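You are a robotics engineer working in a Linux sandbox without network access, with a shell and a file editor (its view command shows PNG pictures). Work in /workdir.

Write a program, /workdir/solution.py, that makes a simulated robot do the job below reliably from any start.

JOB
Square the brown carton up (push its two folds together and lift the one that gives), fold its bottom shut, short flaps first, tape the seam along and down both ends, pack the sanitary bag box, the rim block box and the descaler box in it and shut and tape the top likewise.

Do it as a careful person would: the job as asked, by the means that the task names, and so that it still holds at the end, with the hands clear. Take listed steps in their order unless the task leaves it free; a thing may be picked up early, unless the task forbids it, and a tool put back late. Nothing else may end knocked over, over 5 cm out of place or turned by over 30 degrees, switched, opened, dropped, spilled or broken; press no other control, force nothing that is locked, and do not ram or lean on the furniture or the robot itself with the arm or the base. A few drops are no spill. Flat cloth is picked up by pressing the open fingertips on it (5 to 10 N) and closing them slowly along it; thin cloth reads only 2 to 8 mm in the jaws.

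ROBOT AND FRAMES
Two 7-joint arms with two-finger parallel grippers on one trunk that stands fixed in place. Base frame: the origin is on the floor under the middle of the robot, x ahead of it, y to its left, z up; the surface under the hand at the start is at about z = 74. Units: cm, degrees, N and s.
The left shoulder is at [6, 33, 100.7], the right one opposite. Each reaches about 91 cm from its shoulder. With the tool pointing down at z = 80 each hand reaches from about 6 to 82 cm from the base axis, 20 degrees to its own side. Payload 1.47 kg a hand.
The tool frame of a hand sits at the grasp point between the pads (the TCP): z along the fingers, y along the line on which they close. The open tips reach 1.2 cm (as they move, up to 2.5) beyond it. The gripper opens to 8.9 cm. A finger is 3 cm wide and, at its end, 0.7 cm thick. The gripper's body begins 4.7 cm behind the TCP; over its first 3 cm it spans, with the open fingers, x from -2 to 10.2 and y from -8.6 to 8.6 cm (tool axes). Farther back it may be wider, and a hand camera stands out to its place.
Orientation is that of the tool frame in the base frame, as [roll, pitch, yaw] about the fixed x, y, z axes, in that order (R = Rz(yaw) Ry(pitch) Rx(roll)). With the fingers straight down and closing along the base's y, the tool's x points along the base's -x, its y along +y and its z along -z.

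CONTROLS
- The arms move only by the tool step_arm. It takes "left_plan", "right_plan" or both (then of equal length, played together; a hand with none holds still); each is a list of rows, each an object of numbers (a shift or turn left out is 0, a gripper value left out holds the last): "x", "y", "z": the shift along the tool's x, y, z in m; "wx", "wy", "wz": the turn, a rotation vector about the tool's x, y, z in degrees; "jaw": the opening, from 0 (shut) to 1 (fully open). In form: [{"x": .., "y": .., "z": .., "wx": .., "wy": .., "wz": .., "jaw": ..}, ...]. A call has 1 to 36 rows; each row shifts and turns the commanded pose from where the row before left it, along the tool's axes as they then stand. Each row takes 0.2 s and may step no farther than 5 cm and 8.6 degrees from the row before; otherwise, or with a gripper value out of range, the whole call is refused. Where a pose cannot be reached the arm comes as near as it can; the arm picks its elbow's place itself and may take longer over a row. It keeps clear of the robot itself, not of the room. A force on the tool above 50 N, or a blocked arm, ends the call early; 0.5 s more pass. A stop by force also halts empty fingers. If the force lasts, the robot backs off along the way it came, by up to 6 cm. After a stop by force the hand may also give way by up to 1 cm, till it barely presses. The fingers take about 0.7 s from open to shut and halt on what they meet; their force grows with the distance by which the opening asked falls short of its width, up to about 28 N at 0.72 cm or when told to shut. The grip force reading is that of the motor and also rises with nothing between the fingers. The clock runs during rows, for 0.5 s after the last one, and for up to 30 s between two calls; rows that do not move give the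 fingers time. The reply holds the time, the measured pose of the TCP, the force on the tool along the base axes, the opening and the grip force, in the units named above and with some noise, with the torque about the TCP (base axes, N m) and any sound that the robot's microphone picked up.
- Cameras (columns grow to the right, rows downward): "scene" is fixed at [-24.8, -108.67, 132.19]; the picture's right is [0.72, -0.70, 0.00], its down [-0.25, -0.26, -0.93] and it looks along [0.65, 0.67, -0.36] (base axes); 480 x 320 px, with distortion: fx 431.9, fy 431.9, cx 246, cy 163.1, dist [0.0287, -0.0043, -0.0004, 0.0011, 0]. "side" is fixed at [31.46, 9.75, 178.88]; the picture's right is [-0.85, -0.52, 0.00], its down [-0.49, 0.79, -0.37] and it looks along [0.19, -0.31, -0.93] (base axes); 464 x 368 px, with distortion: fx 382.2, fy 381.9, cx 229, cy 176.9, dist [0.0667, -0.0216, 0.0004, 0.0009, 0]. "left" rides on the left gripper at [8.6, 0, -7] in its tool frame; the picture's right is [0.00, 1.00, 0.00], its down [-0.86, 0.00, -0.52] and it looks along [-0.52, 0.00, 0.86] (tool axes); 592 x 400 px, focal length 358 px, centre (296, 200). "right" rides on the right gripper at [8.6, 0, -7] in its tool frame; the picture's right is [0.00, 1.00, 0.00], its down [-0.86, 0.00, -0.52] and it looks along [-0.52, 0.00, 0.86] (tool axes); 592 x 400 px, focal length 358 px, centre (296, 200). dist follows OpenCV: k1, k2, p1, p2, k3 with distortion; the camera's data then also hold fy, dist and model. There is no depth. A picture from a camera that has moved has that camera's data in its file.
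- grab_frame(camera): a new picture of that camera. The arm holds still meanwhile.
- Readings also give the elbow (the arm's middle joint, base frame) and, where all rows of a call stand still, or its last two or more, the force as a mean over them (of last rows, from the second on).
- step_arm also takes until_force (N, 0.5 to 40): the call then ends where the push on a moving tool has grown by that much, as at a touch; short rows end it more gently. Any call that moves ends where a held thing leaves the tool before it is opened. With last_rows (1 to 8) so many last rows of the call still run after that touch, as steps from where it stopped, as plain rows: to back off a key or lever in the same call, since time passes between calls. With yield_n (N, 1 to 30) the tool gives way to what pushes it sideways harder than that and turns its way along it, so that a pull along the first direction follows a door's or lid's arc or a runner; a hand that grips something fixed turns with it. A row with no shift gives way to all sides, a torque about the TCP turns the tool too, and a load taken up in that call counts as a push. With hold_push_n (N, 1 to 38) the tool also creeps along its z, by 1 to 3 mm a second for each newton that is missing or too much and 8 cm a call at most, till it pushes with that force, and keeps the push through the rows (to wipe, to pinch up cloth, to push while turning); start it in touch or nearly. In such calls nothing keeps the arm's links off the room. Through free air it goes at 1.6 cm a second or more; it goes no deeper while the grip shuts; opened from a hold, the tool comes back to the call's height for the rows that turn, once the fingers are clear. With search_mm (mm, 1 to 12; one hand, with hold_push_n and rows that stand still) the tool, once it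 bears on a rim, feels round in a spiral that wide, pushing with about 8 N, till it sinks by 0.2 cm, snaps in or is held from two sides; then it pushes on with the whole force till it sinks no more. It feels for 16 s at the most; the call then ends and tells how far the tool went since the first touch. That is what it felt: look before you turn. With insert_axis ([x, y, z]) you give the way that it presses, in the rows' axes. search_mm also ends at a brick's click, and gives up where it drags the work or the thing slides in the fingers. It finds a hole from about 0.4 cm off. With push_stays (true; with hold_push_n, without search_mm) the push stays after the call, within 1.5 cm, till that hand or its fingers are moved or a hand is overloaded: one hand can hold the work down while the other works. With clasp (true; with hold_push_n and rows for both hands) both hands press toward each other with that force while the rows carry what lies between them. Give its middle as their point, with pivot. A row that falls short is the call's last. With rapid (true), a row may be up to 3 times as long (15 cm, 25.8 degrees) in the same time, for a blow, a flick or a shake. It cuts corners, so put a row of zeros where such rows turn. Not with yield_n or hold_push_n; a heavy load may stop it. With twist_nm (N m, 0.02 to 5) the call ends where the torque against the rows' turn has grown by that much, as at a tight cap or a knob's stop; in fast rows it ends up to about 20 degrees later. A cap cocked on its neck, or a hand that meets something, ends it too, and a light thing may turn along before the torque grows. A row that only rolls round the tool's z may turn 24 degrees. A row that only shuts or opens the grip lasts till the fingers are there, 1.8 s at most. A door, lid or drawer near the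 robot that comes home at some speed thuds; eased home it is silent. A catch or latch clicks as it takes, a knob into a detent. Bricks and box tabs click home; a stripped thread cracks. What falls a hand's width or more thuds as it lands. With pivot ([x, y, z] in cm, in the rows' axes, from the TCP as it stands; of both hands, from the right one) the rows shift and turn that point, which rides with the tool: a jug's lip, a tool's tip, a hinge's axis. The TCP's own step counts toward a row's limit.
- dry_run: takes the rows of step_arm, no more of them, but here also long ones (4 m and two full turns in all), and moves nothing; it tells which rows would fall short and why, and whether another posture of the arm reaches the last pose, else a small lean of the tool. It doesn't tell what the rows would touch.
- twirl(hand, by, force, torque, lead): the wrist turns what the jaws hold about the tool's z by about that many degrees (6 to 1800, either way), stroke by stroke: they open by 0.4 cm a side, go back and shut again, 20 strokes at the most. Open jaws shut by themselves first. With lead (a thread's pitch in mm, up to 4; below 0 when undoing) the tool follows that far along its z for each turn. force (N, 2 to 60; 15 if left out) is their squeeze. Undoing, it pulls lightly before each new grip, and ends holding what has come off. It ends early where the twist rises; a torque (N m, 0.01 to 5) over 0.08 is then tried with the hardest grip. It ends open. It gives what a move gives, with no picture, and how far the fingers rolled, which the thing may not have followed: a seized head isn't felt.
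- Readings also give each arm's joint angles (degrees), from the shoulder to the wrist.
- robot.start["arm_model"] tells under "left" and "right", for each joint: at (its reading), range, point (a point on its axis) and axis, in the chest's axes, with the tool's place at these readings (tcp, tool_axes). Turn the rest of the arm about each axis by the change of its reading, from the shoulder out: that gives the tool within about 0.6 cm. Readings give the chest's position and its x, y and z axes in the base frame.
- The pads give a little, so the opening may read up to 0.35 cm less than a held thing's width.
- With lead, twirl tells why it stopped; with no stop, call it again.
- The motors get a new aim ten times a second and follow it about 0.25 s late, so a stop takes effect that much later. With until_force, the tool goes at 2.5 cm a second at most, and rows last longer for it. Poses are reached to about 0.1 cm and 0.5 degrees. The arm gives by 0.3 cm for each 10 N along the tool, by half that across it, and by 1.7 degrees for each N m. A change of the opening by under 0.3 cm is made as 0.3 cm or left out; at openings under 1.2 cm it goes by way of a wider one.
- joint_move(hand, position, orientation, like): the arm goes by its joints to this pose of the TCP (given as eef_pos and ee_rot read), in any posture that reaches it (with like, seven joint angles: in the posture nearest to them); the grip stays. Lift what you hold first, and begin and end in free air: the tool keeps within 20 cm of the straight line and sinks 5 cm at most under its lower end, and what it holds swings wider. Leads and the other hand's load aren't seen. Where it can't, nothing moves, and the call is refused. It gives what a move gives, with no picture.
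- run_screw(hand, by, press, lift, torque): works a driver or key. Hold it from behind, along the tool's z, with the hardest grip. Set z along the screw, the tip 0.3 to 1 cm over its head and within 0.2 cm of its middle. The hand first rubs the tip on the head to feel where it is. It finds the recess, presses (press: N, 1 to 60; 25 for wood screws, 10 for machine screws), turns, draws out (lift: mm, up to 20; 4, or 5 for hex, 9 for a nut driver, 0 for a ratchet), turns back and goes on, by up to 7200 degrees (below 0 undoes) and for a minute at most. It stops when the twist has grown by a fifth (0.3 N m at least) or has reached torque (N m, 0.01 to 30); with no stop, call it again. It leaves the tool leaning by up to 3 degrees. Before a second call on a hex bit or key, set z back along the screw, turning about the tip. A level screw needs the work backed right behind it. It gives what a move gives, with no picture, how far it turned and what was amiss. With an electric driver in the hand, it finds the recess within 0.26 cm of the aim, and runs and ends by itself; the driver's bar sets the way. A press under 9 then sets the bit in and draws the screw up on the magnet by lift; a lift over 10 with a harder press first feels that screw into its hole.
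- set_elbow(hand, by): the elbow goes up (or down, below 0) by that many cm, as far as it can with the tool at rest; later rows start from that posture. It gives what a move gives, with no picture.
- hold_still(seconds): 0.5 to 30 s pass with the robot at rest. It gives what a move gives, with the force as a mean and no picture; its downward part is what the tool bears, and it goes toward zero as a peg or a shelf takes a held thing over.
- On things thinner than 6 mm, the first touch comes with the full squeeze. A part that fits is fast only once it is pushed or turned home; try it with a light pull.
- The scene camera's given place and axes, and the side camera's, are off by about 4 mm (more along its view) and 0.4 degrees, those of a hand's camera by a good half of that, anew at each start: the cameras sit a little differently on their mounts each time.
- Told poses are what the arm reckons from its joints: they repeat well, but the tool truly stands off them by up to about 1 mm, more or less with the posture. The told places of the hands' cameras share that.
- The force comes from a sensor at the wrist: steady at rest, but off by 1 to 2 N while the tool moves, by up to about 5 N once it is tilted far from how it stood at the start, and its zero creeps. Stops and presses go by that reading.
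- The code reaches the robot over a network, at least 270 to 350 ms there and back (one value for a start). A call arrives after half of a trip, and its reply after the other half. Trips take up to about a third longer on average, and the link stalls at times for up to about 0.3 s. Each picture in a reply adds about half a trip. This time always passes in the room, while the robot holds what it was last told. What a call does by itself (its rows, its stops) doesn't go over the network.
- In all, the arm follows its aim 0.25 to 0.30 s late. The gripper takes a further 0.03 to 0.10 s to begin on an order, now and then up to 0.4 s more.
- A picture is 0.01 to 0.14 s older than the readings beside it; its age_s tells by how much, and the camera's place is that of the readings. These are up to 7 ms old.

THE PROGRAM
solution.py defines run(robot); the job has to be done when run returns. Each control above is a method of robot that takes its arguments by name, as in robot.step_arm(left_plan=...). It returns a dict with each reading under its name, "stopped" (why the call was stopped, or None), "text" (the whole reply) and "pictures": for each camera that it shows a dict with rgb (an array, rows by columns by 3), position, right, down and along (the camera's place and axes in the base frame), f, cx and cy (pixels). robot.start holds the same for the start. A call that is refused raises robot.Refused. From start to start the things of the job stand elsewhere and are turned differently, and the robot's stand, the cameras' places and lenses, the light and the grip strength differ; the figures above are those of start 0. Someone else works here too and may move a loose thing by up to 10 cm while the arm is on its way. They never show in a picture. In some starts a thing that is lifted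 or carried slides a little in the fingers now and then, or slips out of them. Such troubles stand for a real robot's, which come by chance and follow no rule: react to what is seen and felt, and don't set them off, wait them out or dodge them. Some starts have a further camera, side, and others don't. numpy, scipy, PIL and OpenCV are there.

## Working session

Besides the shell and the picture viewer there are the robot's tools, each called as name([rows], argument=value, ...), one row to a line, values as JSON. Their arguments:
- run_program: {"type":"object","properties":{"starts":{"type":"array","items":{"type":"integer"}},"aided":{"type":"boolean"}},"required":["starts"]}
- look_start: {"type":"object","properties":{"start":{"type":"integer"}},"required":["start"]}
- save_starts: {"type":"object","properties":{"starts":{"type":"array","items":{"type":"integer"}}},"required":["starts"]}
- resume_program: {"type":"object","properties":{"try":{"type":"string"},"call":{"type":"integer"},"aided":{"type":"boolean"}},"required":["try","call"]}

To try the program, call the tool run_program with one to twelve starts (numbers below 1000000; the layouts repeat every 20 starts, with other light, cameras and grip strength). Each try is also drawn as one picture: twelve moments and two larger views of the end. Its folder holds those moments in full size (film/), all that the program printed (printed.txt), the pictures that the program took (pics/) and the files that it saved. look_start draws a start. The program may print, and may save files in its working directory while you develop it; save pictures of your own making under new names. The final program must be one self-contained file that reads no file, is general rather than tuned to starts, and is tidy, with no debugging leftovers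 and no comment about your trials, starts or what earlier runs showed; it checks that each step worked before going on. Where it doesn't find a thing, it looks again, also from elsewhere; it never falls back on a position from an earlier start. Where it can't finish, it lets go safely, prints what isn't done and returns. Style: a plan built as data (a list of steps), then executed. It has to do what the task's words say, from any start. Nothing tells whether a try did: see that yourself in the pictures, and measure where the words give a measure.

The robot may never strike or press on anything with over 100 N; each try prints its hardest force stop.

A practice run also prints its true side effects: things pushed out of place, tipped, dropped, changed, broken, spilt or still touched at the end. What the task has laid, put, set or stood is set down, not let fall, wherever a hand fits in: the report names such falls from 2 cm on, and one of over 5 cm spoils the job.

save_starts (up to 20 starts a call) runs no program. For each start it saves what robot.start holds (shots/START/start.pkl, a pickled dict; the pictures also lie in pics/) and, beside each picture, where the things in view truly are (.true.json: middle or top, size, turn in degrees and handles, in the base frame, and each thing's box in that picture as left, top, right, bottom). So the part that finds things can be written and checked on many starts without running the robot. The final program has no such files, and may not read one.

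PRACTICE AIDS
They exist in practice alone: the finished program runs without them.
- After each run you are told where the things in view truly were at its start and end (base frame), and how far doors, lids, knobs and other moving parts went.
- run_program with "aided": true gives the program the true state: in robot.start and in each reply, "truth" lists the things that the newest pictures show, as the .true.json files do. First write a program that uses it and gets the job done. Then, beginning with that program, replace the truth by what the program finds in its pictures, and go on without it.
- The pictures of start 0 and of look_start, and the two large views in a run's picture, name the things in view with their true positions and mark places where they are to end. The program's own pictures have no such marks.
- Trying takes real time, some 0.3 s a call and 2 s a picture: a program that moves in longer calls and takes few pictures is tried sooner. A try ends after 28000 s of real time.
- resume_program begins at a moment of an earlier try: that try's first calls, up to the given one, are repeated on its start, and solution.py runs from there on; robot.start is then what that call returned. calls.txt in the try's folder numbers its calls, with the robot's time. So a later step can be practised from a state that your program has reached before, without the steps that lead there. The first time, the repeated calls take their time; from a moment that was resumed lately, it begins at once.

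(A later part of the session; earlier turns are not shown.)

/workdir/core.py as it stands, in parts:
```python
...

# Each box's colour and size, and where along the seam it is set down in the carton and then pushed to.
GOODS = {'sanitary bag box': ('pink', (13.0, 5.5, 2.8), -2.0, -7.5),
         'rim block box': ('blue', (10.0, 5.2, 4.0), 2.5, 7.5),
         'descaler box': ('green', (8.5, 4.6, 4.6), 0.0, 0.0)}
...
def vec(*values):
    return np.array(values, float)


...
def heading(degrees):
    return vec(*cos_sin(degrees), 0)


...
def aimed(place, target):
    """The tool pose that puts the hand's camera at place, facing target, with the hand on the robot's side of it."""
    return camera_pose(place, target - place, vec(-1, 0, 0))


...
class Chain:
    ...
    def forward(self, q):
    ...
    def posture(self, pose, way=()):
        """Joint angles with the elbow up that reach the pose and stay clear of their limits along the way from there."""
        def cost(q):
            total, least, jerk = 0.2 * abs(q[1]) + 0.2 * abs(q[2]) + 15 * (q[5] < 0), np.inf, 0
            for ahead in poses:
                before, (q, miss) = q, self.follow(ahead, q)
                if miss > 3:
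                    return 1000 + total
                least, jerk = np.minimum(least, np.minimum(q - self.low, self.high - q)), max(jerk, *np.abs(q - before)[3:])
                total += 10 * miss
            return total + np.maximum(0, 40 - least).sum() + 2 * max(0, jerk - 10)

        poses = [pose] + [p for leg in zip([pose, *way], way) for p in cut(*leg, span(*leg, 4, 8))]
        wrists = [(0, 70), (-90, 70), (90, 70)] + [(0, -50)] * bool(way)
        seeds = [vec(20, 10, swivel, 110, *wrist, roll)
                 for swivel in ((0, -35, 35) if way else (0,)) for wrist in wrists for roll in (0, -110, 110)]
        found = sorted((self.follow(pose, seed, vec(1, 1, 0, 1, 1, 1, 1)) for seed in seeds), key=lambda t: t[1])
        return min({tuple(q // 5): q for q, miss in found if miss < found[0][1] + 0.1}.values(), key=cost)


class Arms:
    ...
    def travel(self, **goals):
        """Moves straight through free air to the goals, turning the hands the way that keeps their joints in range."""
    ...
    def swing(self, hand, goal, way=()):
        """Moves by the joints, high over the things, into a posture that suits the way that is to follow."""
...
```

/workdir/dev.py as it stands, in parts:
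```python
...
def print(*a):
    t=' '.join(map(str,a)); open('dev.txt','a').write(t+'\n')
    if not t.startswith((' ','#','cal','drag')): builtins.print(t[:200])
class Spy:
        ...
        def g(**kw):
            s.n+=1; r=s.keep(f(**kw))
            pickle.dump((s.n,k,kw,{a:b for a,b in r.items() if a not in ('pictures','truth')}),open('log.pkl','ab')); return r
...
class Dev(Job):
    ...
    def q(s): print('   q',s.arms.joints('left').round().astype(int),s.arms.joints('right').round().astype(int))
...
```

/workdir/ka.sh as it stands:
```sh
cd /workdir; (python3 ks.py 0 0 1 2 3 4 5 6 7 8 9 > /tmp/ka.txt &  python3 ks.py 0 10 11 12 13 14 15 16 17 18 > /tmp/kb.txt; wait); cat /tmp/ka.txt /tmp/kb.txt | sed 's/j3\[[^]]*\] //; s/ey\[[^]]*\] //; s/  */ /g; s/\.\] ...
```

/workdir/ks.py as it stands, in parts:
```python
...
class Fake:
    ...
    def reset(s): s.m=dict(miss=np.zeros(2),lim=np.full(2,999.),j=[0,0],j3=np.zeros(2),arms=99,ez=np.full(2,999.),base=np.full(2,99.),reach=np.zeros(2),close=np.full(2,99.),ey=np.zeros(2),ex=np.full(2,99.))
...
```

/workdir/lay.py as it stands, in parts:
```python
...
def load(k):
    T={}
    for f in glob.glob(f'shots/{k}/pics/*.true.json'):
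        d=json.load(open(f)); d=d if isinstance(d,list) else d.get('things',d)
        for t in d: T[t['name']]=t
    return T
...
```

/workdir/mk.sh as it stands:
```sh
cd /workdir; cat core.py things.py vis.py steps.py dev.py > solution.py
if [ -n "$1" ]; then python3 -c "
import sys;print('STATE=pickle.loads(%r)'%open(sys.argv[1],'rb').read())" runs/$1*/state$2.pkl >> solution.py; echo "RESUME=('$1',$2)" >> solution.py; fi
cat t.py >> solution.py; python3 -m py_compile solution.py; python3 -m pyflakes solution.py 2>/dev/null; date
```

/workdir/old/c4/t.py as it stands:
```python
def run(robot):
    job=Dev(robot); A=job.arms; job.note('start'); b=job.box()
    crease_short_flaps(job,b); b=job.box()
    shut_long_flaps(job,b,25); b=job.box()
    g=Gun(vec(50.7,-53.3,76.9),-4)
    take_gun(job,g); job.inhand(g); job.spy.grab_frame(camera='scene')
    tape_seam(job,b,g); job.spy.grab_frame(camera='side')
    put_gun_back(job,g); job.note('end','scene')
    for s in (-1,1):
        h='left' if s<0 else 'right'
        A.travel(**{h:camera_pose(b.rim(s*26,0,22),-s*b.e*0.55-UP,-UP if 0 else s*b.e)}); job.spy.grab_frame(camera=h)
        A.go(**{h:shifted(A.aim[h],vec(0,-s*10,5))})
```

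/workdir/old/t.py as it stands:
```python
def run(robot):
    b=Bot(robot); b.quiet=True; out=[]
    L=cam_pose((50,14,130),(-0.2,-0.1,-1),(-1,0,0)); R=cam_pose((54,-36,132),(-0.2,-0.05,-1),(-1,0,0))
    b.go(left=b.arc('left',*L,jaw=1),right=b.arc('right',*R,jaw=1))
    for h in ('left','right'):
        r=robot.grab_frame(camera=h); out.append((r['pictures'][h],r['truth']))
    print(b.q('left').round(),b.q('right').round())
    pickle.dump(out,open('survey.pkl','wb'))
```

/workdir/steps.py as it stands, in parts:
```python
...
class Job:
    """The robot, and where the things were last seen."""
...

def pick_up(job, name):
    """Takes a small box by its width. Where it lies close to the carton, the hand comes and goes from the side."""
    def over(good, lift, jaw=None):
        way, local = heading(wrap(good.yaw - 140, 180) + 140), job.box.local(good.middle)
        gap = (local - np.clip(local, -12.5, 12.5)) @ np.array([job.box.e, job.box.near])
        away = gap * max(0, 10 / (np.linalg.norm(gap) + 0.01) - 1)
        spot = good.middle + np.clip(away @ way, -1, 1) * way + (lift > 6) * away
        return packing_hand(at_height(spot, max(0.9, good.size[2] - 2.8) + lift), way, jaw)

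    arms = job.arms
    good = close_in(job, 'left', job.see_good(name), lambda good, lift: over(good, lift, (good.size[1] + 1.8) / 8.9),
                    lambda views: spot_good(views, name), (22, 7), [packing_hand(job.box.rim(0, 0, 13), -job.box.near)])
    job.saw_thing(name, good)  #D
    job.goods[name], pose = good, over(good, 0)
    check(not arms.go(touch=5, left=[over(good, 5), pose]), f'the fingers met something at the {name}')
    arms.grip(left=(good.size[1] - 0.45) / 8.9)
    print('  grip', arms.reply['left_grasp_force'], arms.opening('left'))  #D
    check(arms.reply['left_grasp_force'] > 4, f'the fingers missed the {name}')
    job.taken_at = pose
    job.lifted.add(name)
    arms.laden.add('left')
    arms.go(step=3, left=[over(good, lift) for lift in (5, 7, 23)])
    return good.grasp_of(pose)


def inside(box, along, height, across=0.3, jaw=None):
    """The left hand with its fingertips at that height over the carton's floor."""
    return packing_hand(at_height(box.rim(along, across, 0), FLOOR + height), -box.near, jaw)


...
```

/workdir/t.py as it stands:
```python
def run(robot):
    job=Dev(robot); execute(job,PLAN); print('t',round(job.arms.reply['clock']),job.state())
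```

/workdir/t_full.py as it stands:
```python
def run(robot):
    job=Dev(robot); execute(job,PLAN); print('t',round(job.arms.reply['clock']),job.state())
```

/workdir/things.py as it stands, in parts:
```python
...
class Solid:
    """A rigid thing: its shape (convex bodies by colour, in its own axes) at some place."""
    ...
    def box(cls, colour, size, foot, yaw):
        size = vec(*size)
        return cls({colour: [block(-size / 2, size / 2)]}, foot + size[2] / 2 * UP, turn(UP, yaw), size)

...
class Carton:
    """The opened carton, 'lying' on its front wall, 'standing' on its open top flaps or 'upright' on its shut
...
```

```bash
cd /workdir; cat ks.py; ls data | head -50
```

```text
"""offline kinematic run of the whole plan"""
import warnings; warnings.simplefilter('ignore')
import sys,pickle,re as _re
from lay import load
src=''.join(open(f).read() for f in ('core.py','things.py','vis.py','steps.py'))
exec('\n'.join(l for l in src.split('\n') if not l.endswith('#D')))
np.set_printoptions(precision=1,suppress=True,linewidth=190)
import os; exec(os.environ.get('SET',''))
GUNS={0:(55.7,-52.6,-8),2:(45.6,-47.3,1),4:(46,-52.2,8),6:(50.4,-57.9,1),7:(50,-52.2,-7),8:(55.5,-47.9,1),9:(52.2,-60,-5),10:(55.2,-57.7,1),11:(45.6,-55.4,-7),12:(50.7,-42.2,1),16:(55,-61.8,20),1:(50.7,-53.5,-4),3:(46.8,-52.1,6),5:(51.1,-49.4,-5),17:(45.5,-52.9,0),19:(48,-51.3,3),13:(50.5,-62.7,1),15:(50.4,-62.8,1),14:(47.6,-49.8,-2)}
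def segdist(a,b,c,d):
    P=np.linspace(a,b,9); Q=np.linspace(c,d,9); return np.linalg.norm(P[:,None]-Q[None],axis=2).min()
class Fake:
    Refused=KeyError
    def __init__(s,k):
        s.start=st=pickle.load(open(f'shots/{k}/start.pkl','rb'))
        s.C={h:Chain(st['arm_model'][h],vec(*st['chest position']),np.array(st['chest axes'])) for h in HANDS}
        s.q={h:vec(*st[h+'_joint angles']) for h in HANDS}; s.cmd={h:s.C[h].forward(s.q[h])[:2] for h in HANDS}; s.t=0; s.reset(); s.trace=[]
    def reset(s): s.m=dict(miss=np.zeros(2),lim=np.full(2,999.),j=[0,0],j3=np.zeros(2),arms=99,ez=np.full(2,999.),base=np.full(2,99.),reach=np.zeros(2),close=np.full(2,99.),ey=np.zeros(2),ex=np.full(2,99.))
    def links(s,h):
        p,R,P,D=s.C[h].forward(s.q[h]); return [(P[0],P[3]),(P[3],P[5]),(P[6],p-5*R[:,2]),(P[5],P[6]),(p+R@vec(9.3,0,-7.5),p-7.5*R[:,2])],P
    def meas(s,miss):
        m=s.m; Ls=[]
        for i,h in enumerate(HANDS):
            q=s.q[h]; c=s.C[h]; mar=np.minimum(q-c.low,c.high-q); m['miss'][i]=max(m['miss'][i],miss.get(h,0))
            if mar.min()<m['lim'][i]: m['lim'][i]=mar.min(); m['j'][i]=int(mar.argmin())+1
            L,P=s.links(h); Ls.append(L); m['ez'][i]=min(m['ez'][i],P[3][2]); m['ey'][i]=max(m['ey'][i],abs(P[3][1])); m['ex'][i]=min(m['ex'][i],P[3][0]); d=np.linalg.norm(P[5]-P[0]); m['reach'][i]=max(m['reach'][i],d); m['close'][i]=min(m['close'][i],d)
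            m['j3'][i]=max(m['j3'][i],abs(q[2]))
            p,R,_,D=c.forward(q); B=[(p-25.5*R[:,2],4.8),(P[5]+5*D[5],5),(P[5]-5*D[5],5),(p+R@vec(9.3,0,-7.5),2.8),(p,3),(p-8*R[:,2]+3*R[:,1],4.5),(p-8*R[:,2]-3*R[:,1],4.5),(P[3],7)]
            sh=min(np.hypot(max(0,66-b[0]),max(0,137.5-b[2]))-r for b,r in B); m['shelf']=min(m.get('shelf',99),sh); s.sh=min(getattr(s,'sh',99),sh)
            lf=min([np.hypot(max(0,(57.5-0.146*b[1]+(min(b[2],100.5)-74)*0.51-b[0])*0.89),max(0,b[2]-100.5,-40-b[1],b[1]-10))-r for b,r in B]); m['leaf']=min(m.get('leaf',99),lf); s.lf=min(getattr(s,'lf',99),lf)
            if i==0: wl=P[3][1]+10*max(0,D[3][1]); m['wl']=max(m.get('wl',0),wl); s.wl=max(getattr(s,'wl',0),wl)
            m['base'][i]=min(m['base'][i],*[segdist(*l,vec(6,y,74),vec(6,y,100.7)) for l in L[2:] for y in (33,-33)])
        m['up']=min(m.get('up',99),*[segdist(*a,*b) for i in (0,1) for a in Ls[i][2:] for b in Ls[1-i][:1]])
        s.ar=min([getattr(s,'ar',(99,))]+[(round(float(segdist(*a,*b)),1),i,j) for i,a in enumerate(Ls[0]) for j,b in enumerate(Ls[1])]); m['arms']=min(m['arms'],s.ar[0])
    def reply(s):
        r={'chest position':s.start['chest position'],'chest axes':s.start['chest axes'],'text':'','stopped':None,'clock':s.t}
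        for h in HANDS:
            p,R,P,_=s.C[h].forward(s.q[h]); r.update({h+'_eef_pos':p,h+'_ee_rot':Rotation.from_matrix(R).as_euler('xyz',degrees=True),h+'_joint angles':s.q[h],h+'_contact_force':np.zeros(3),h+'_gripper_width':2,h+'_grasp_force':9,h+'_elbow':P[3]})
        return r
    def hold_still(s,seconds): s.t+=seconds; return s.reply()
    def step_arm(s,left_plan=None,right_plan=None,until_force=None,**kw):
        s.ar=(99,); s.wl=0; s.sh=s.lf=99; plans={h:p for h,p in zip(HANDS,(left_plan,right_plan)) if p}
        for i in range(len(next(iter(plans.values())))):
            miss={}
            for h,rows in plans.items():
                row=rows[i]; p,R=s.cmd[h]; d=vec(*[row.get(a,0) for a in 'xyz'])*100; w=np.radians([row.get(a,0) for a in ('wx','wy','wz')])
                assert np.linalg.norm(d)<5.001 and np.degrees(np.linalg.norm(w))<8.601
                s.cmd[h]=(p+R@d,R@cv2.Rodrigues(w)[0]); s.q[h],miss[h]=s.C[h].follow(s.cmd[h],s.q[h])
            s.t+=0.2
            if i%2: s.meas(miss)
        s.meas(miss); s.t+=1
        if V>1: print('     ',f"a{s.ar} m{s.m['miss'].max():.1f} sh{s.sh:.1f} lf{s.lf:.1f} wl{s.wl:.1f}",s.q['left'].round().astype(int),s.q['right'].round().astype(int),len(rows),sys._getframe(2).f_code.co_name,sys._getframe(3).f_code.co_name)
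        return s.reply()
    def joint_move(s,hand,position,orientation,like):
        s.ar=(99,); s.wl=0; s.sh=s.lf=99; c=s.C[hand]; g=(vec(*position),Rotation.from_euler('xyz',orientation,degrees=True).as_matrix()); q0=s.q[hand]; q1,miss=c.follow(g,vec(*like)); p0=s.cmd[hand][0]; dev=sink=0
        for k in np.linspace(0,1,13)[1:]:
            s.q[hand]=q0+k*(q1-q0); p=c.forward(s.q[hand])[0]; dev=max(dev,np.linalg.norm(np.linspace(p0,g[0],30)-p,axis=1).min()); sink=max(sink,min(p0[2],g[0][2])-p[2]); s.meas({hand:miss})
        s.cmd[hand]=g; s.t+=3; s.m['dev']=max(s.m.get('dev',0),dev); s.m['sink']=max(s.m.get('sink',0),sink)
        if V>1: print('      swing',hand,q1.round().astype(int),f'a{s.ar} dev{dev:.0f} sink{sink:.0f} sh{s.sh:.1f} lf{s.lf:.1f} wl{s.wl:.1f}')
        return s.reply()
    def set_elbow(s,hand,by):
        c=s.C[hand]; z0=c.forward(s.q[hand])[2][3][2]
        for _ in range(80):
            p,R,P,D=c.forward(s.q[hand]); J=np.vstack([np.cross(D,p-P).T,20*D.T]); n=np.linalg.svd(J)[2][-1]*3
            best=max((c.follow(s.cmd[hand],np.clip(s.q[hand]+k*n,c.low,c.high))[0] for k in (-1,1)),key=lambda q:np.sign(by)*c.forward(q)[2][3][2])
            z=c.forward(best)[2][3][2]
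            if np.sign(by)*(z-P[3][2])<0.005 or abs(z-z0)>abs(by): break
            s.q[hand]=best; s.meas({})
        s.t+=2
        if V>1: print('      elbow',hand,s.q[hand].round().astype(int))
        return s.reply()
def check(c,t): pass
Roller.bear=lambda *a:None
Roller.cut=lambda s,*k:s.move(*k[:2])
View=None; ROLLED=rolled_by
def runk(k):
    global spot_good,spot_gun,spot_carton,taped
    T=load(k)
    if not all(n in T for n in ('brown carton','brown carton back wall',*GOODS)): print(k,'skip',list(T)); return
    R=Fake(k); job=Job(R); E=job.eyes
    m=(vec(*T['brown carton']['centre'])+vec(*T['brown carton back wall']['centre']))/2; flat=flat_carton(m[0],m[1],T['brown carton']['yaw'])
    goods={n:Solid.box(GOODS[n][0],GOODS[n][1],at_height(T[n]['centre'],0),T[n]['yaw']) for n in GOODS}
    g=GUNS.get(k,(m[0]+5,m[1]-32,0)); gun=Solid(GUN,vec(g[0],g[1],76.9),turn(UP,g[2]))
    Solid.refit=Carton.refit=lambda s,*a:s; E.look=lambda h:type('V',(),{'colour':lambda s,p:vec(0,0)})(); E.calibrate=lambda h,v,t:v; E.in_hand=lambda h,t,g:g; taped=lambda *a:1
    spot_good=lambda v,n,floor=0:goods[n] if not floor else goods[n].placed(at_height(job.box.rim(GOODS[n][3],0,0),3),turn(UP,330)); spot_gun=lambda v:gun; spot_carton=lambda v,e,s:e or flat
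    out=[]; pass; where={}
    def pk(job,name,along):
        job.arms.travel(left=inside(job.box,along,23,jaw=1)); job.goods[name]=goods[name].placed(at_height(job.box.rim(along if along==GOODS[name][2] else 2*along,0,0),3),turn(UP,330)); return True
    globals()['packed']=pk; rb=ROLLED; globals()['rolled_by']=lambda job:(rb(job),0)[1]
    for st in PLAN:
        R.reset()
        if V>1: print(st.name)
        try: st.action(job,*st.arguments); bad=''
        except Trouble as t: bad=str(t)
        m=R.m; out.append(m)
        flag=bad or m.get('wl',0)>44 or m.get('shelf',99)<2 or (k==14 and m.get('leaf',99)<1) or m['lim'].min()<3 or m['arms']<8 or m.get('up',99)<16 or m['base'].min()<13 or m['miss'].max()>.3 or m['ez'].min()<108 or m['close'].min()<15 or m.get('dev',0)>17 or m.get('sink',0)>5.5
        if V or flag: print(f"{k:2d} {st.name[:26]:26s} miss{m['miss']} lim{m['lim'].round()}J{m['j']} j3{m['j3'].round()} arms{m['arms']:.0f} up{m.get('up',99):.0f} base{m['base'].round()} ez{m['ez'].round()} ey{m['ey'].round()} reach{m['reach'].round()} close{m['close'].round()} dev{m.get('dev',0):.0f},{m.get('sink',0):.0f} sh{m.get('shelf',99):.1f} lf{m.get('leaf',99):.1f} wl{m.get('wl',0):.1f} {bad}")
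        if bad: break
    print(k,'spot',job.spot,'t',round(R.t))
if __name__=='__main__':
    V=int(sys.argv[1])
    for k in map(int,sys.argv[2:]): runk(k)
survey_0.pkl
survey_10.pkl
survey_11.pkl
survey_12.pkl
survey_2.pkl
survey_4.pkl
survey_6.pkl
survey_7.pkl
survey_8.pkl
survey_9.pkl
```

```bash
cd /workdir; cat lay.py; python3 - <<'E'
from lay import load
import numpy as np
for k in range(20):
    try: T=load(k)
    except Exception as e: print(k,e); continue
    s=f'{k:2d} '
    if 'brown carton' in T and 'brown carton back wall' in T:
        m=(np.array(T['brown carton']['centre'])+np.array(T['brown carton back wall']['centre']))/2; s+=f'm({m[0]:.0f},{m[1]:.0f}) wall {m[1]+74.3:.0f} '
    for n in ('sanitary bag box','rim block box','descaler box'):
        if n in T: c=T[n]['centre']; s+=f"| {c[0]:.0f},{c[1]:.0f} y{T[n]['yaw']%180:.0f} "
    print(s)
E
```

```text
import json,glob,numpy as np,cv2
np.set_printoptions(precision=1,suppress=True)
def load(k):
    T={}
    for f in glob.glob(f'shots/{k}/pics/*.true.json'):
        d=json.load(open(f)); d=d if isinstance(d,list) else d.get('things',d)
        for t in d: T[t['name']]=t
    return T
def rect(c,yaw,a,b):
    u=np.array([np.cos(np.radians(yaw)),np.sin(np.radians(yaw))]); v=np.array([-u[1],u[0]]); return [np.array(c[:2])+u*i+v*j for i,j in ((a[0],b[0]),(a[1],b[0]),(a[1],b[1]),(a[0],b[1]))]
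if __name__=='__main__':
  M=np.full((4*260,5*300,3),255,np.uint8)
  for k in range(20):
    T=load(k); r,c=divmod(k,5); P=lambda p:(int(c*300+120-p[1]*2.6),int(r*260+250-p[0]*3+0)) if 0 else (int(c*300+105-p[1]*2.6),int(r*260+245-p[0]*2.6))
    def poly(q,col): cv2.polylines(M,[np.array([P(p) for p in q])],True,col,1,cv2.LINE_AA)
    t=T['brown carton']; poly(rect(t['centre'],t['yaw'],(-12,29),(-13.6,13.6)),(0,80,160)); poly(rect(t['centre'],t['yaw'],(-15,-12),(-3.2,3.2)),(0,0,0)); poly(rect(t['centre'],t['yaw'],(29,32),(-3.2,3.2)),(0,0,0))
    for n,col in (('sanitary bag box',(200,0,255)),('rim block box',(255,0,0)),('descaler box',(0,160,0))):
        if n in T: g=T[n]; s=g['size']; poly(rect(g['centre'],g['yaw'],(-s[0]/2,s[0]/2),(-s[1]/2,s[1]/2)),col)
    if 'red tape gun' in T:
        g=T['red tape gun']; poly(rect(g['centre'],g['yaw'],(-15.3,-2.3),(-2.8,-.8)),(0,0,255)); cv2.circle(M,P(rect(g['centre'],g['yaw'],(3.65,0),(.8,0))[0]),14,(0,0,255),1); cv2.circle(M,P(rect(g['centre'],g['yaw'],(14.15,0),(-5.05,0))[0]),3,(0,0,0),-1)
    for s in (33,-33): cv2.circle(M,P((6,s)),16,(128,128,128),1)
    cv2.putText(M,str(k),(c*300+5,r*260+20),0,0.6,(0,0,0),1)
  cv2.imwrite('v/a.png',M)
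 0 m(50,-26) wall 48 | 64,14 y10 | 40,13 y21 | 52,14 y80 
 1 m(45,-20) wall 55 | 59,12 y88 | 34,16 y83 | 44,10 y77 
 2 m(40,-15) wall 59 | 52,19 y90 | 30,16 y176 | 43,23 y157 
 3 m(42,-22) wall 52 | 55,10 y135 | 28,13 y157 | 40,9 y40 
 4 m(40,-24) wall 51 | 52,10 y2 | 28,12 y111 | 39,17 y107 
 5 m(48,-23) wall 51 | 59,17 y174 | 34,13 y166 | 45,19 y91 
 6 m(46,-25) wall 49 | 59,6 y23 | 33,12 y156 | 45,6 y129 
 7 m(48,-20) wall 54 | 60,12 y158 | 35,10 y139 | 47,8 y11 
 8 m(50,-15) wall 59 | 63,23 y166 | 43,17 y85 | 52,18 y90 
 9 m(41,-29) wall 46 | 60,5 y159 | 34,7 y123 | 48,4 y84 
10 m(50,-25) wall 49 | 61,5 y59 | 40,10 y126 | 52,8 y90 
11 m(49,-25) wall 50 | 54,9 y114 | 30,13 y162 | 42,15 y7 
12 m(46,-10) wall 64 | 56,24 y90 | 35,19 y77 | 48,21 y126 
13 m(46,-30) wall 44 | 60,6 y37 | 33,3 y46 | 47,-0 y48 
14 m(38,-18) wall 56 | 54,20 y44 | 31,17 y84 | 41,21 y146 
15 m(46,-30) wall 44 | 58,-1 y140 | 38,3 y67 | 46,3 y90 
16 m(51,-22) wall 52 | 63,9 y108 | 38,9 y109 | 50,11 y111 
17 m(41,-24) wall 50 | 52,14 y90 | 34,8 y82 | 42,13 y90 
18 m(45,-22) wall 52 | 60,9 y154 | 34,10 y119 | 47,8 y109 
19 | 55,17 y30 | 29,14 y122 | 40,13 y81 
```

```bash
cd /workdir; cat > kw.py <<'E'
import sys,os
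sys.argv=sys.argv[:1]+sys.argv[1:]
exec(open('ks.py').read().split("def runk")[0])
V=0
import re as _r
src=open('steps.py').read(); f=src[src.index('def pick_up'):src.index('def inside')]
f=_r.sub(r'heading\(wrap\(good.yaw.*?180\) [-+] \d+\)','heading(WAY)',f); exec('\n'.join(l for l in f.split('\n') if not l.endswith('#D')))
def one(x,y,way):
    global WAY,spot_good; WAY=way
    R=Fake(0); job=Job(R); E=job.eyes; name='rim block box'
    job.box=Carton('upright',44,-20.5,240); g=Solid.box('blue',GOODS[name][1],vec(x,y,74),way); job.goods[name]=g
    Solid.refit=Carton.refit=lambda s,*a:s; E.look=lambda h:None; E.in_hand=lambda h,t,g:g; spot_good=lambda v,n,floor=0:g
    job.arms.swing('right',aimed(vec(44,-50,127),job.box.middle))
    job.arms.swing('left',aimed(vec(56,4.5,127),g.middle)); R.reset()
    try: pick_up(job,name); job.arms.travel(left=inside(job.box,0,23)); bad=''
    except Trouble as t: return '   XXXX   '
    m=R.m
    return f"{m['lim'][0]:2.0f}/{m['wl']:2.0f}/{min(m['leaf'],9):2.0f}{'!' if m['miss'].max()>.3 or m['base'][0]<13 or m['close'][0]<15 else ' '} "
ways=list(range(-70,231,20))
print('       ',''.join(f'{w:<10d}' for w in ways))
for xy in sys.argv[1:]:
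    x,y=map(float,xy.split(',')); print(f'{xy:7s}',''.join(one(x,y,w) for w in ways),flush=True)
E
(python3 kw.py 28,12 33,4 33,16 40,8 40,20 > /tmp/a.txt & python3 kw.py 47,2 47,18 55,10 60,3 63,18 > /tmp/b.txt; wait); cat /tmp/a.txt /tmp/b.txt
```

```text
        -70       -50       -30       -10       10        30        50        70        90        110       130       150       170       190       210       230       
28,12    8/52/ 9   6/53/ 9   7/53/ 9   9/53/ 9  13/51/ 9  18/50/ 9  22/48/ 9  25/46/ 9  24/45/ 9  11/44/ 9   0/44/ 9!  3/44/ 9  16/45/ 9  27/46/ 9  24/47/ 9  20/48/ 9  
33,4    26/47/ 9  24/47/ 9  25/46/ 9  28/45/ 9  32/43/ 9  36/42/ 9  40/40/ 9  38/38/ 9  24/37/ 9  11/37/ 9     XXXX    7/38/ 9  20/39/ 9  34/40/ 9  42/41/ 9  37/43/ 9  
33,16   13/59/ 9  10/50/ 9   9/51/ 9  11/51/ 9  14/50/ 9  18/49/ 9  22/48/ 9  26/46/ 9  30/45/ 9  19/44/ 9   6/44/ 9     XXXX    9/44/ 9  22/44/ 9  29/45/ 9  25/46/ 9  
40,8    33/44/ 9  30/45/ 9  29/44/ 9  31/44/ 9  35/43/ 9  39/42/ 9  43/40/ 9  47/39/ 9  32/38/ 9  18/37/ 9   4/37/ 9   0/37/ 9  13/38/ 9  27/39/ 9  41/40/ 9  45/41/ 9  
40,20   24/46/ 9  21/47/ 9  18/47/ 9  18/47/ 9  21/47/ 9  24/46/ 9  28/45/ 9  33/44/ 9  37/43/ 9  27/42/ 9  14/42/ 9   1/42/ 9   2/42/ 9  15/43/ 9  28/43/ 9  36/44/ 9  
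        -70       -50       -30       -10       10        30        50        70        90        110       130       150       170       190       210       230       
47,2    50/40/ 8  48/40/ 8  48/39/ 7  51/39/ 6  55/39/ 5  59/39/ 6  63/39/ 7  51/39/ 7  35/39/ 7  32/39/ 7  16/39/ 6   8/39/ 6  25/39/ 6  41/39/ 6  45/39/ 6  61/39/ 6  
47,18   38/43/ 9  35/44/ 7  32/44/ 7  32/44/ 7  35/44/ 9  38/43/ 9  43/42/ 8  47/41/ 7  45/40/ 7  30/39/ 7  16/39/ 7   2/40/ 8   2/40/ 7  16/41/ 7  30/41/ 7  45/42/ 7  
55,10   60/40/-0  56/40/-0  55/40/-1  55/39/-2  58/39/-1  62/39/-0  67/39/-0  61/39/-0  45/39/-1  43/39/-2  26/39/-2   0/39/-2  18/39/-1  35/40/-1  37/39/-2  53/39/-2  
60,3    75/40/-4  74/40/-3  73/40/-3  74/40/-3  75/40/-3  75/40/-3  75/40/-3  62/40/-3  45/40/-4  38/40/-4     XXXX      XXXX      XXXX   35/40/-4  43/40/-4  60/40/-4  
63,18   74/41/-1  69/40/ 0  66/40/ 2  66/40/ 1  68/39/ 0  71/39/-0  76/39/-0  72/39/ 0  55/39/ 1  39/39/-1  37/39/-2   7/39/-0   9/42/ 0  28/43/ 1  45/44/ 2  47/40/ 1  
```

```bash
cd /workdir; sed -i 's/heading(wrap(good.yaw - 140, 180) + 140)/heading(wrap(good.yaw - 35, 180) + 35)/' steps.py
python3 - <<'E'
s=open('core.py').read()
s=s.replace('''        """Joint angles with the elbow up that reach the pose and stay clear of their limits along the way from there."""
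        def cost(q):
            total, least, jerk = 0.2 * abs(q[1]) + 0.2 * abs(q[2]) + 15 * (q[5] < 0), np.inf, 0
''','''        """Joint angles with the elbow up and in that reach the pose and stay clear of their limits along the way from there."""
        def cost(q):
            total, least, jerk, side = 0.2 * abs(q[1]) + 0.2 * abs(q[2]) + 15 * (q[5] < 0), np.inf, 0, ELBOW_ROOM
''')
s=s.replace('''                total += 10 * miss
            return total + np.maximum(0, 40 - least).sum() + 2 * max(0, jerk - 10)
''','''                points, directions = self.forward(q)[2:]
                total, side = total + 10 * miss, max(side, points[3, 1] + 10 * directions[3, 1])
            return total + np.maximum(0, 40 - least).sum() + 2 * max(0, jerk - 10) + 6 * (side - ELBOW_ROOM)
''')
s=s.replace('''# Each box's colour and size''','''# How far to the left the elbow may stand out, where a wall may be.
ELBOW_ROOM = 42

# Each box's colour and size''')
open('core.py','w').write(s)
E
(python3 kw.py 28,12 33,4 33,16 40,8 40,20 > /tmp/a.txt & python3 kw.py 47,2 47,18 55,10 60,3 63,18 > /tmp/b.txt; wait); cat /tmp/a.txt /tmp/b.txt
```

```text
        -70       -50       -30       -10       10        30        50        70        90        110       130       150       170       190       210       230       
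28,12   14/41/ 9  12/42/ 9  11/42/ 9  11/42/ 9  13/42/ 9  16/41/ 9  21/41/ 9  25/40/ 9  24/45/ 9  11/44/ 9   0/40/ 9!  3/44/ 9  16/45/ 9  20/40/ 9  24/40/ 9  22/40/ 9  
33,4    25/40/ 9  24/47/ 9  25/46/ 9  28/45/ 9  32/43/ 9  36/42/ 9  40/40/ 9  38/38/ 9  24/37/ 9  11/37/ 9     XXXX    7/38/ 9  20/39/ 9  34/40/ 9  42/41/ 9  37/43/ 9  
33,16   18/41/ 9  16/41/ 9  14/41/ 9  12/41/ 9  13/41/ 9  16/41/ 9  21/40/ 9  26/46/ 9  30/45/ 9  19/44/ 9   6/44/ 9     XXXX    9/44/ 9  15/40/ 9  28/40/ 9  25/40/ 9  
40,8    33/44/ 9  30/45/ 9  29/44/ 9  31/44/ 9  35/43/ 9  39/42/ 9  43/40/ 9  47/39/ 9  32/38/ 9  18/37/ 9   4/37/ 9   0/37/ 9  13/38/ 9  27/39/ 9  41/40/ 9  45/41/ 9  
40,20   24/41/ 9  22/41/ 9  19/41/ 9  18/47/ 9  20/41/ 9  24/46/ 9  28/45/ 9  33/44/ 9  37/43/ 9  27/42/ 9  14/42/ 9   1/42/ 9   2/42/ 9  15/43/ 9  28/43/ 9  36/44/ 9  
        -70       -50       -30       -10       10        30        50        70        90        110       130       150       170       190       210       230       
47,2    50/40/ 8  48/40/ 8  48/39/ 7  51/39/ 6  55/39/ 5  59/39/ 6  63/39/ 7  51/39/ 7  35/39/ 7  32/39/ 7  16/39/ 6   8/39/ 6  25/39/ 6  41/39/ 6  45/39/ 6  61/39/ 6  
47,18   38/43/ 9  35/44/ 7  32/44/ 7  32/44/ 7  35/44/ 9  38/43/ 9  43/42/ 8  47/41/ 7  45/40/ 7  30/39/ 7  16/39/ 7   2/40/ 8   2/40/ 7  16/41/ 7  30/41/ 7  45/42/ 7  
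55,10   60/40/-0  56/40/-0  55/40/-1  55/39/-2  58/39/-1  62/39/-0  67/39/-0  61/39/-0  45/39/-1  43/39/-2  26/39/-2   0/39/-2  18/39/-1  35/40/-1  37/39/-2  53/39/-2  
60,3    75/40/-4  74/40/-3  73/40/-3  74/40/-3  75/40/-3  75/40/-3  75/40/-3  62/40/-3  45/40/-4  38/40/-4     XXXX      XXXX      XXXX   35/40/-4  43/40/-4  60/40/-4  
63,18   74/41/-1  69/40/ 0  66/40/ 2  66/40/ 1  68/39/ 0  71/39/-0  76/39/-0  72/39/ 0  55/39/ 1  39/39/-1  37/39/-2   7/39/-0   9/42/ 0  15/39/ 1  31/39/ 2  47/40/ 1  
```

```bash
cd /workdir; sed -i 's/heading(wrap(good.yaw - 35, 180) + 35)/heading(wrap(good.yaw - 25, 180) + 25)/' steps.py; sed -i 's/+ 6 \* (side - ELBOW_ROOM)/+ 12 * (side - ELBOW_ROOM)/' core.py; time sh ka.sh 2>&1 | grep -v spot | tail -60
```

```text
 0 pack the rim block box miss[0 0] lim[30 60]J[4, 4] arms27 up35 base[29 41] ez[119 129] reach[59 43] close[29 43] dev2,0 sh10.8 lf12.4 wl44.9 
 2 find the things miss[0 0] lim[32 36]J[7, 7] arms23 up50 base[32 32] ez[128 128] reach[54 57] close[36 43] dev5,0 sh8.5 lf17.0 wl52.6 
 3 pack the descaler box miss[0 0] lim[41 60]J[4, 4] arms22 up29 base[34 41] ez[120 129] reach[58 43] close[34 43] dev21,0 sh9.8 lf12.6 wl41.2 
 7 find the things miss[0 0] lim[28 36]J[7, 7] arms31 up53 base[37 30] ez[130 126] reach[54 57] close[44 42] dev5,0 sh10.2 lf12.8 wl47.0 
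 8 find the things miss[0 0] lim[33 34]J[7, 7] arms23 up53 base[34 35] ez[129 127] reach[54 57] close[42 44] dev3,0 sh8.5 lf9.7 wl51.2 
11 pack the descaler box miss[0 0] lim[29 60]J[4, 4] arms27 up37 base[28 41] ez[120 129] reach[58 43] close[28 43] dev3,0 sh10.9 lf10.3 wl44.9 
12 find the things miss[0 0] lim[18 33]J[7, 7] arms22 up53 base[35 36] ez[129 128] reach[54 57] close[40 44] dev4,0 sh8.1 lf13.9 wl52.7 
12 push the folds together an miss[0 0] lim[45 31]J[4, 4] arms32 up50 base[36 29] ez[127 126] reach[52 39] close[36 29] dev14,13 sh10.9 lf7.9 wl40.7 
13 stand the carton up miss[0 0] lim[35 73]J[4, 4] arms15 up15 base[11 43] ez[117 130] reach[60 48] close[31 48] dev7,3 sh10.9 lf16.5 wl41.2 
13 fold the long bottom flaps miss[0 0] lim[38 28]J[7, 4] arms8 up20 base[25 28] ez[120 126] reach[53 59] close[43 28] dev8,4 sh2.5 lf1.7 wl40.6 
14 find the things miss[0 0] lim[30 36]J[7, 7] arms25 up53 base[35 34] ez[129 128] reach[54 57] close[37 45] dev4,0 sh9.1 lf15.6 wl49.2 
14 stand the carton up miss[0 0] lim[35 60]J[4, 4] arms16 up16 base[15 40] ez[122 128] reach[57 46] close[31 43] dev7,0 sh10.9 lf18.5 wl40.7 
14 fold the long top flaps sh miss[0 0] lim[11 19]J[7, 7] arms9 up20 base[23 24] ez[117 126] reach[52 54] close[41 24] dev8,3 sh12.5 lf0.5 wl41.0 
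18 pack the descaler box miss[0 0] lim[34 60]J[7, 4] arms23 up28 base[36 41] ez[120 129] reach[58 43] close[46 43] dev21,0 sh10.0 lf5.9 wl38.5 
real	1m24.434s
user	2m36.239s
sys	0m3.295s
```

```bash
cd /workdir; for f in core things vis steps; do cp $f.py old/${f}_ctx9.py; done; cp t_full.py t.py; sh mk.sh
```

```text
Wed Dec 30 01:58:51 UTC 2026
```

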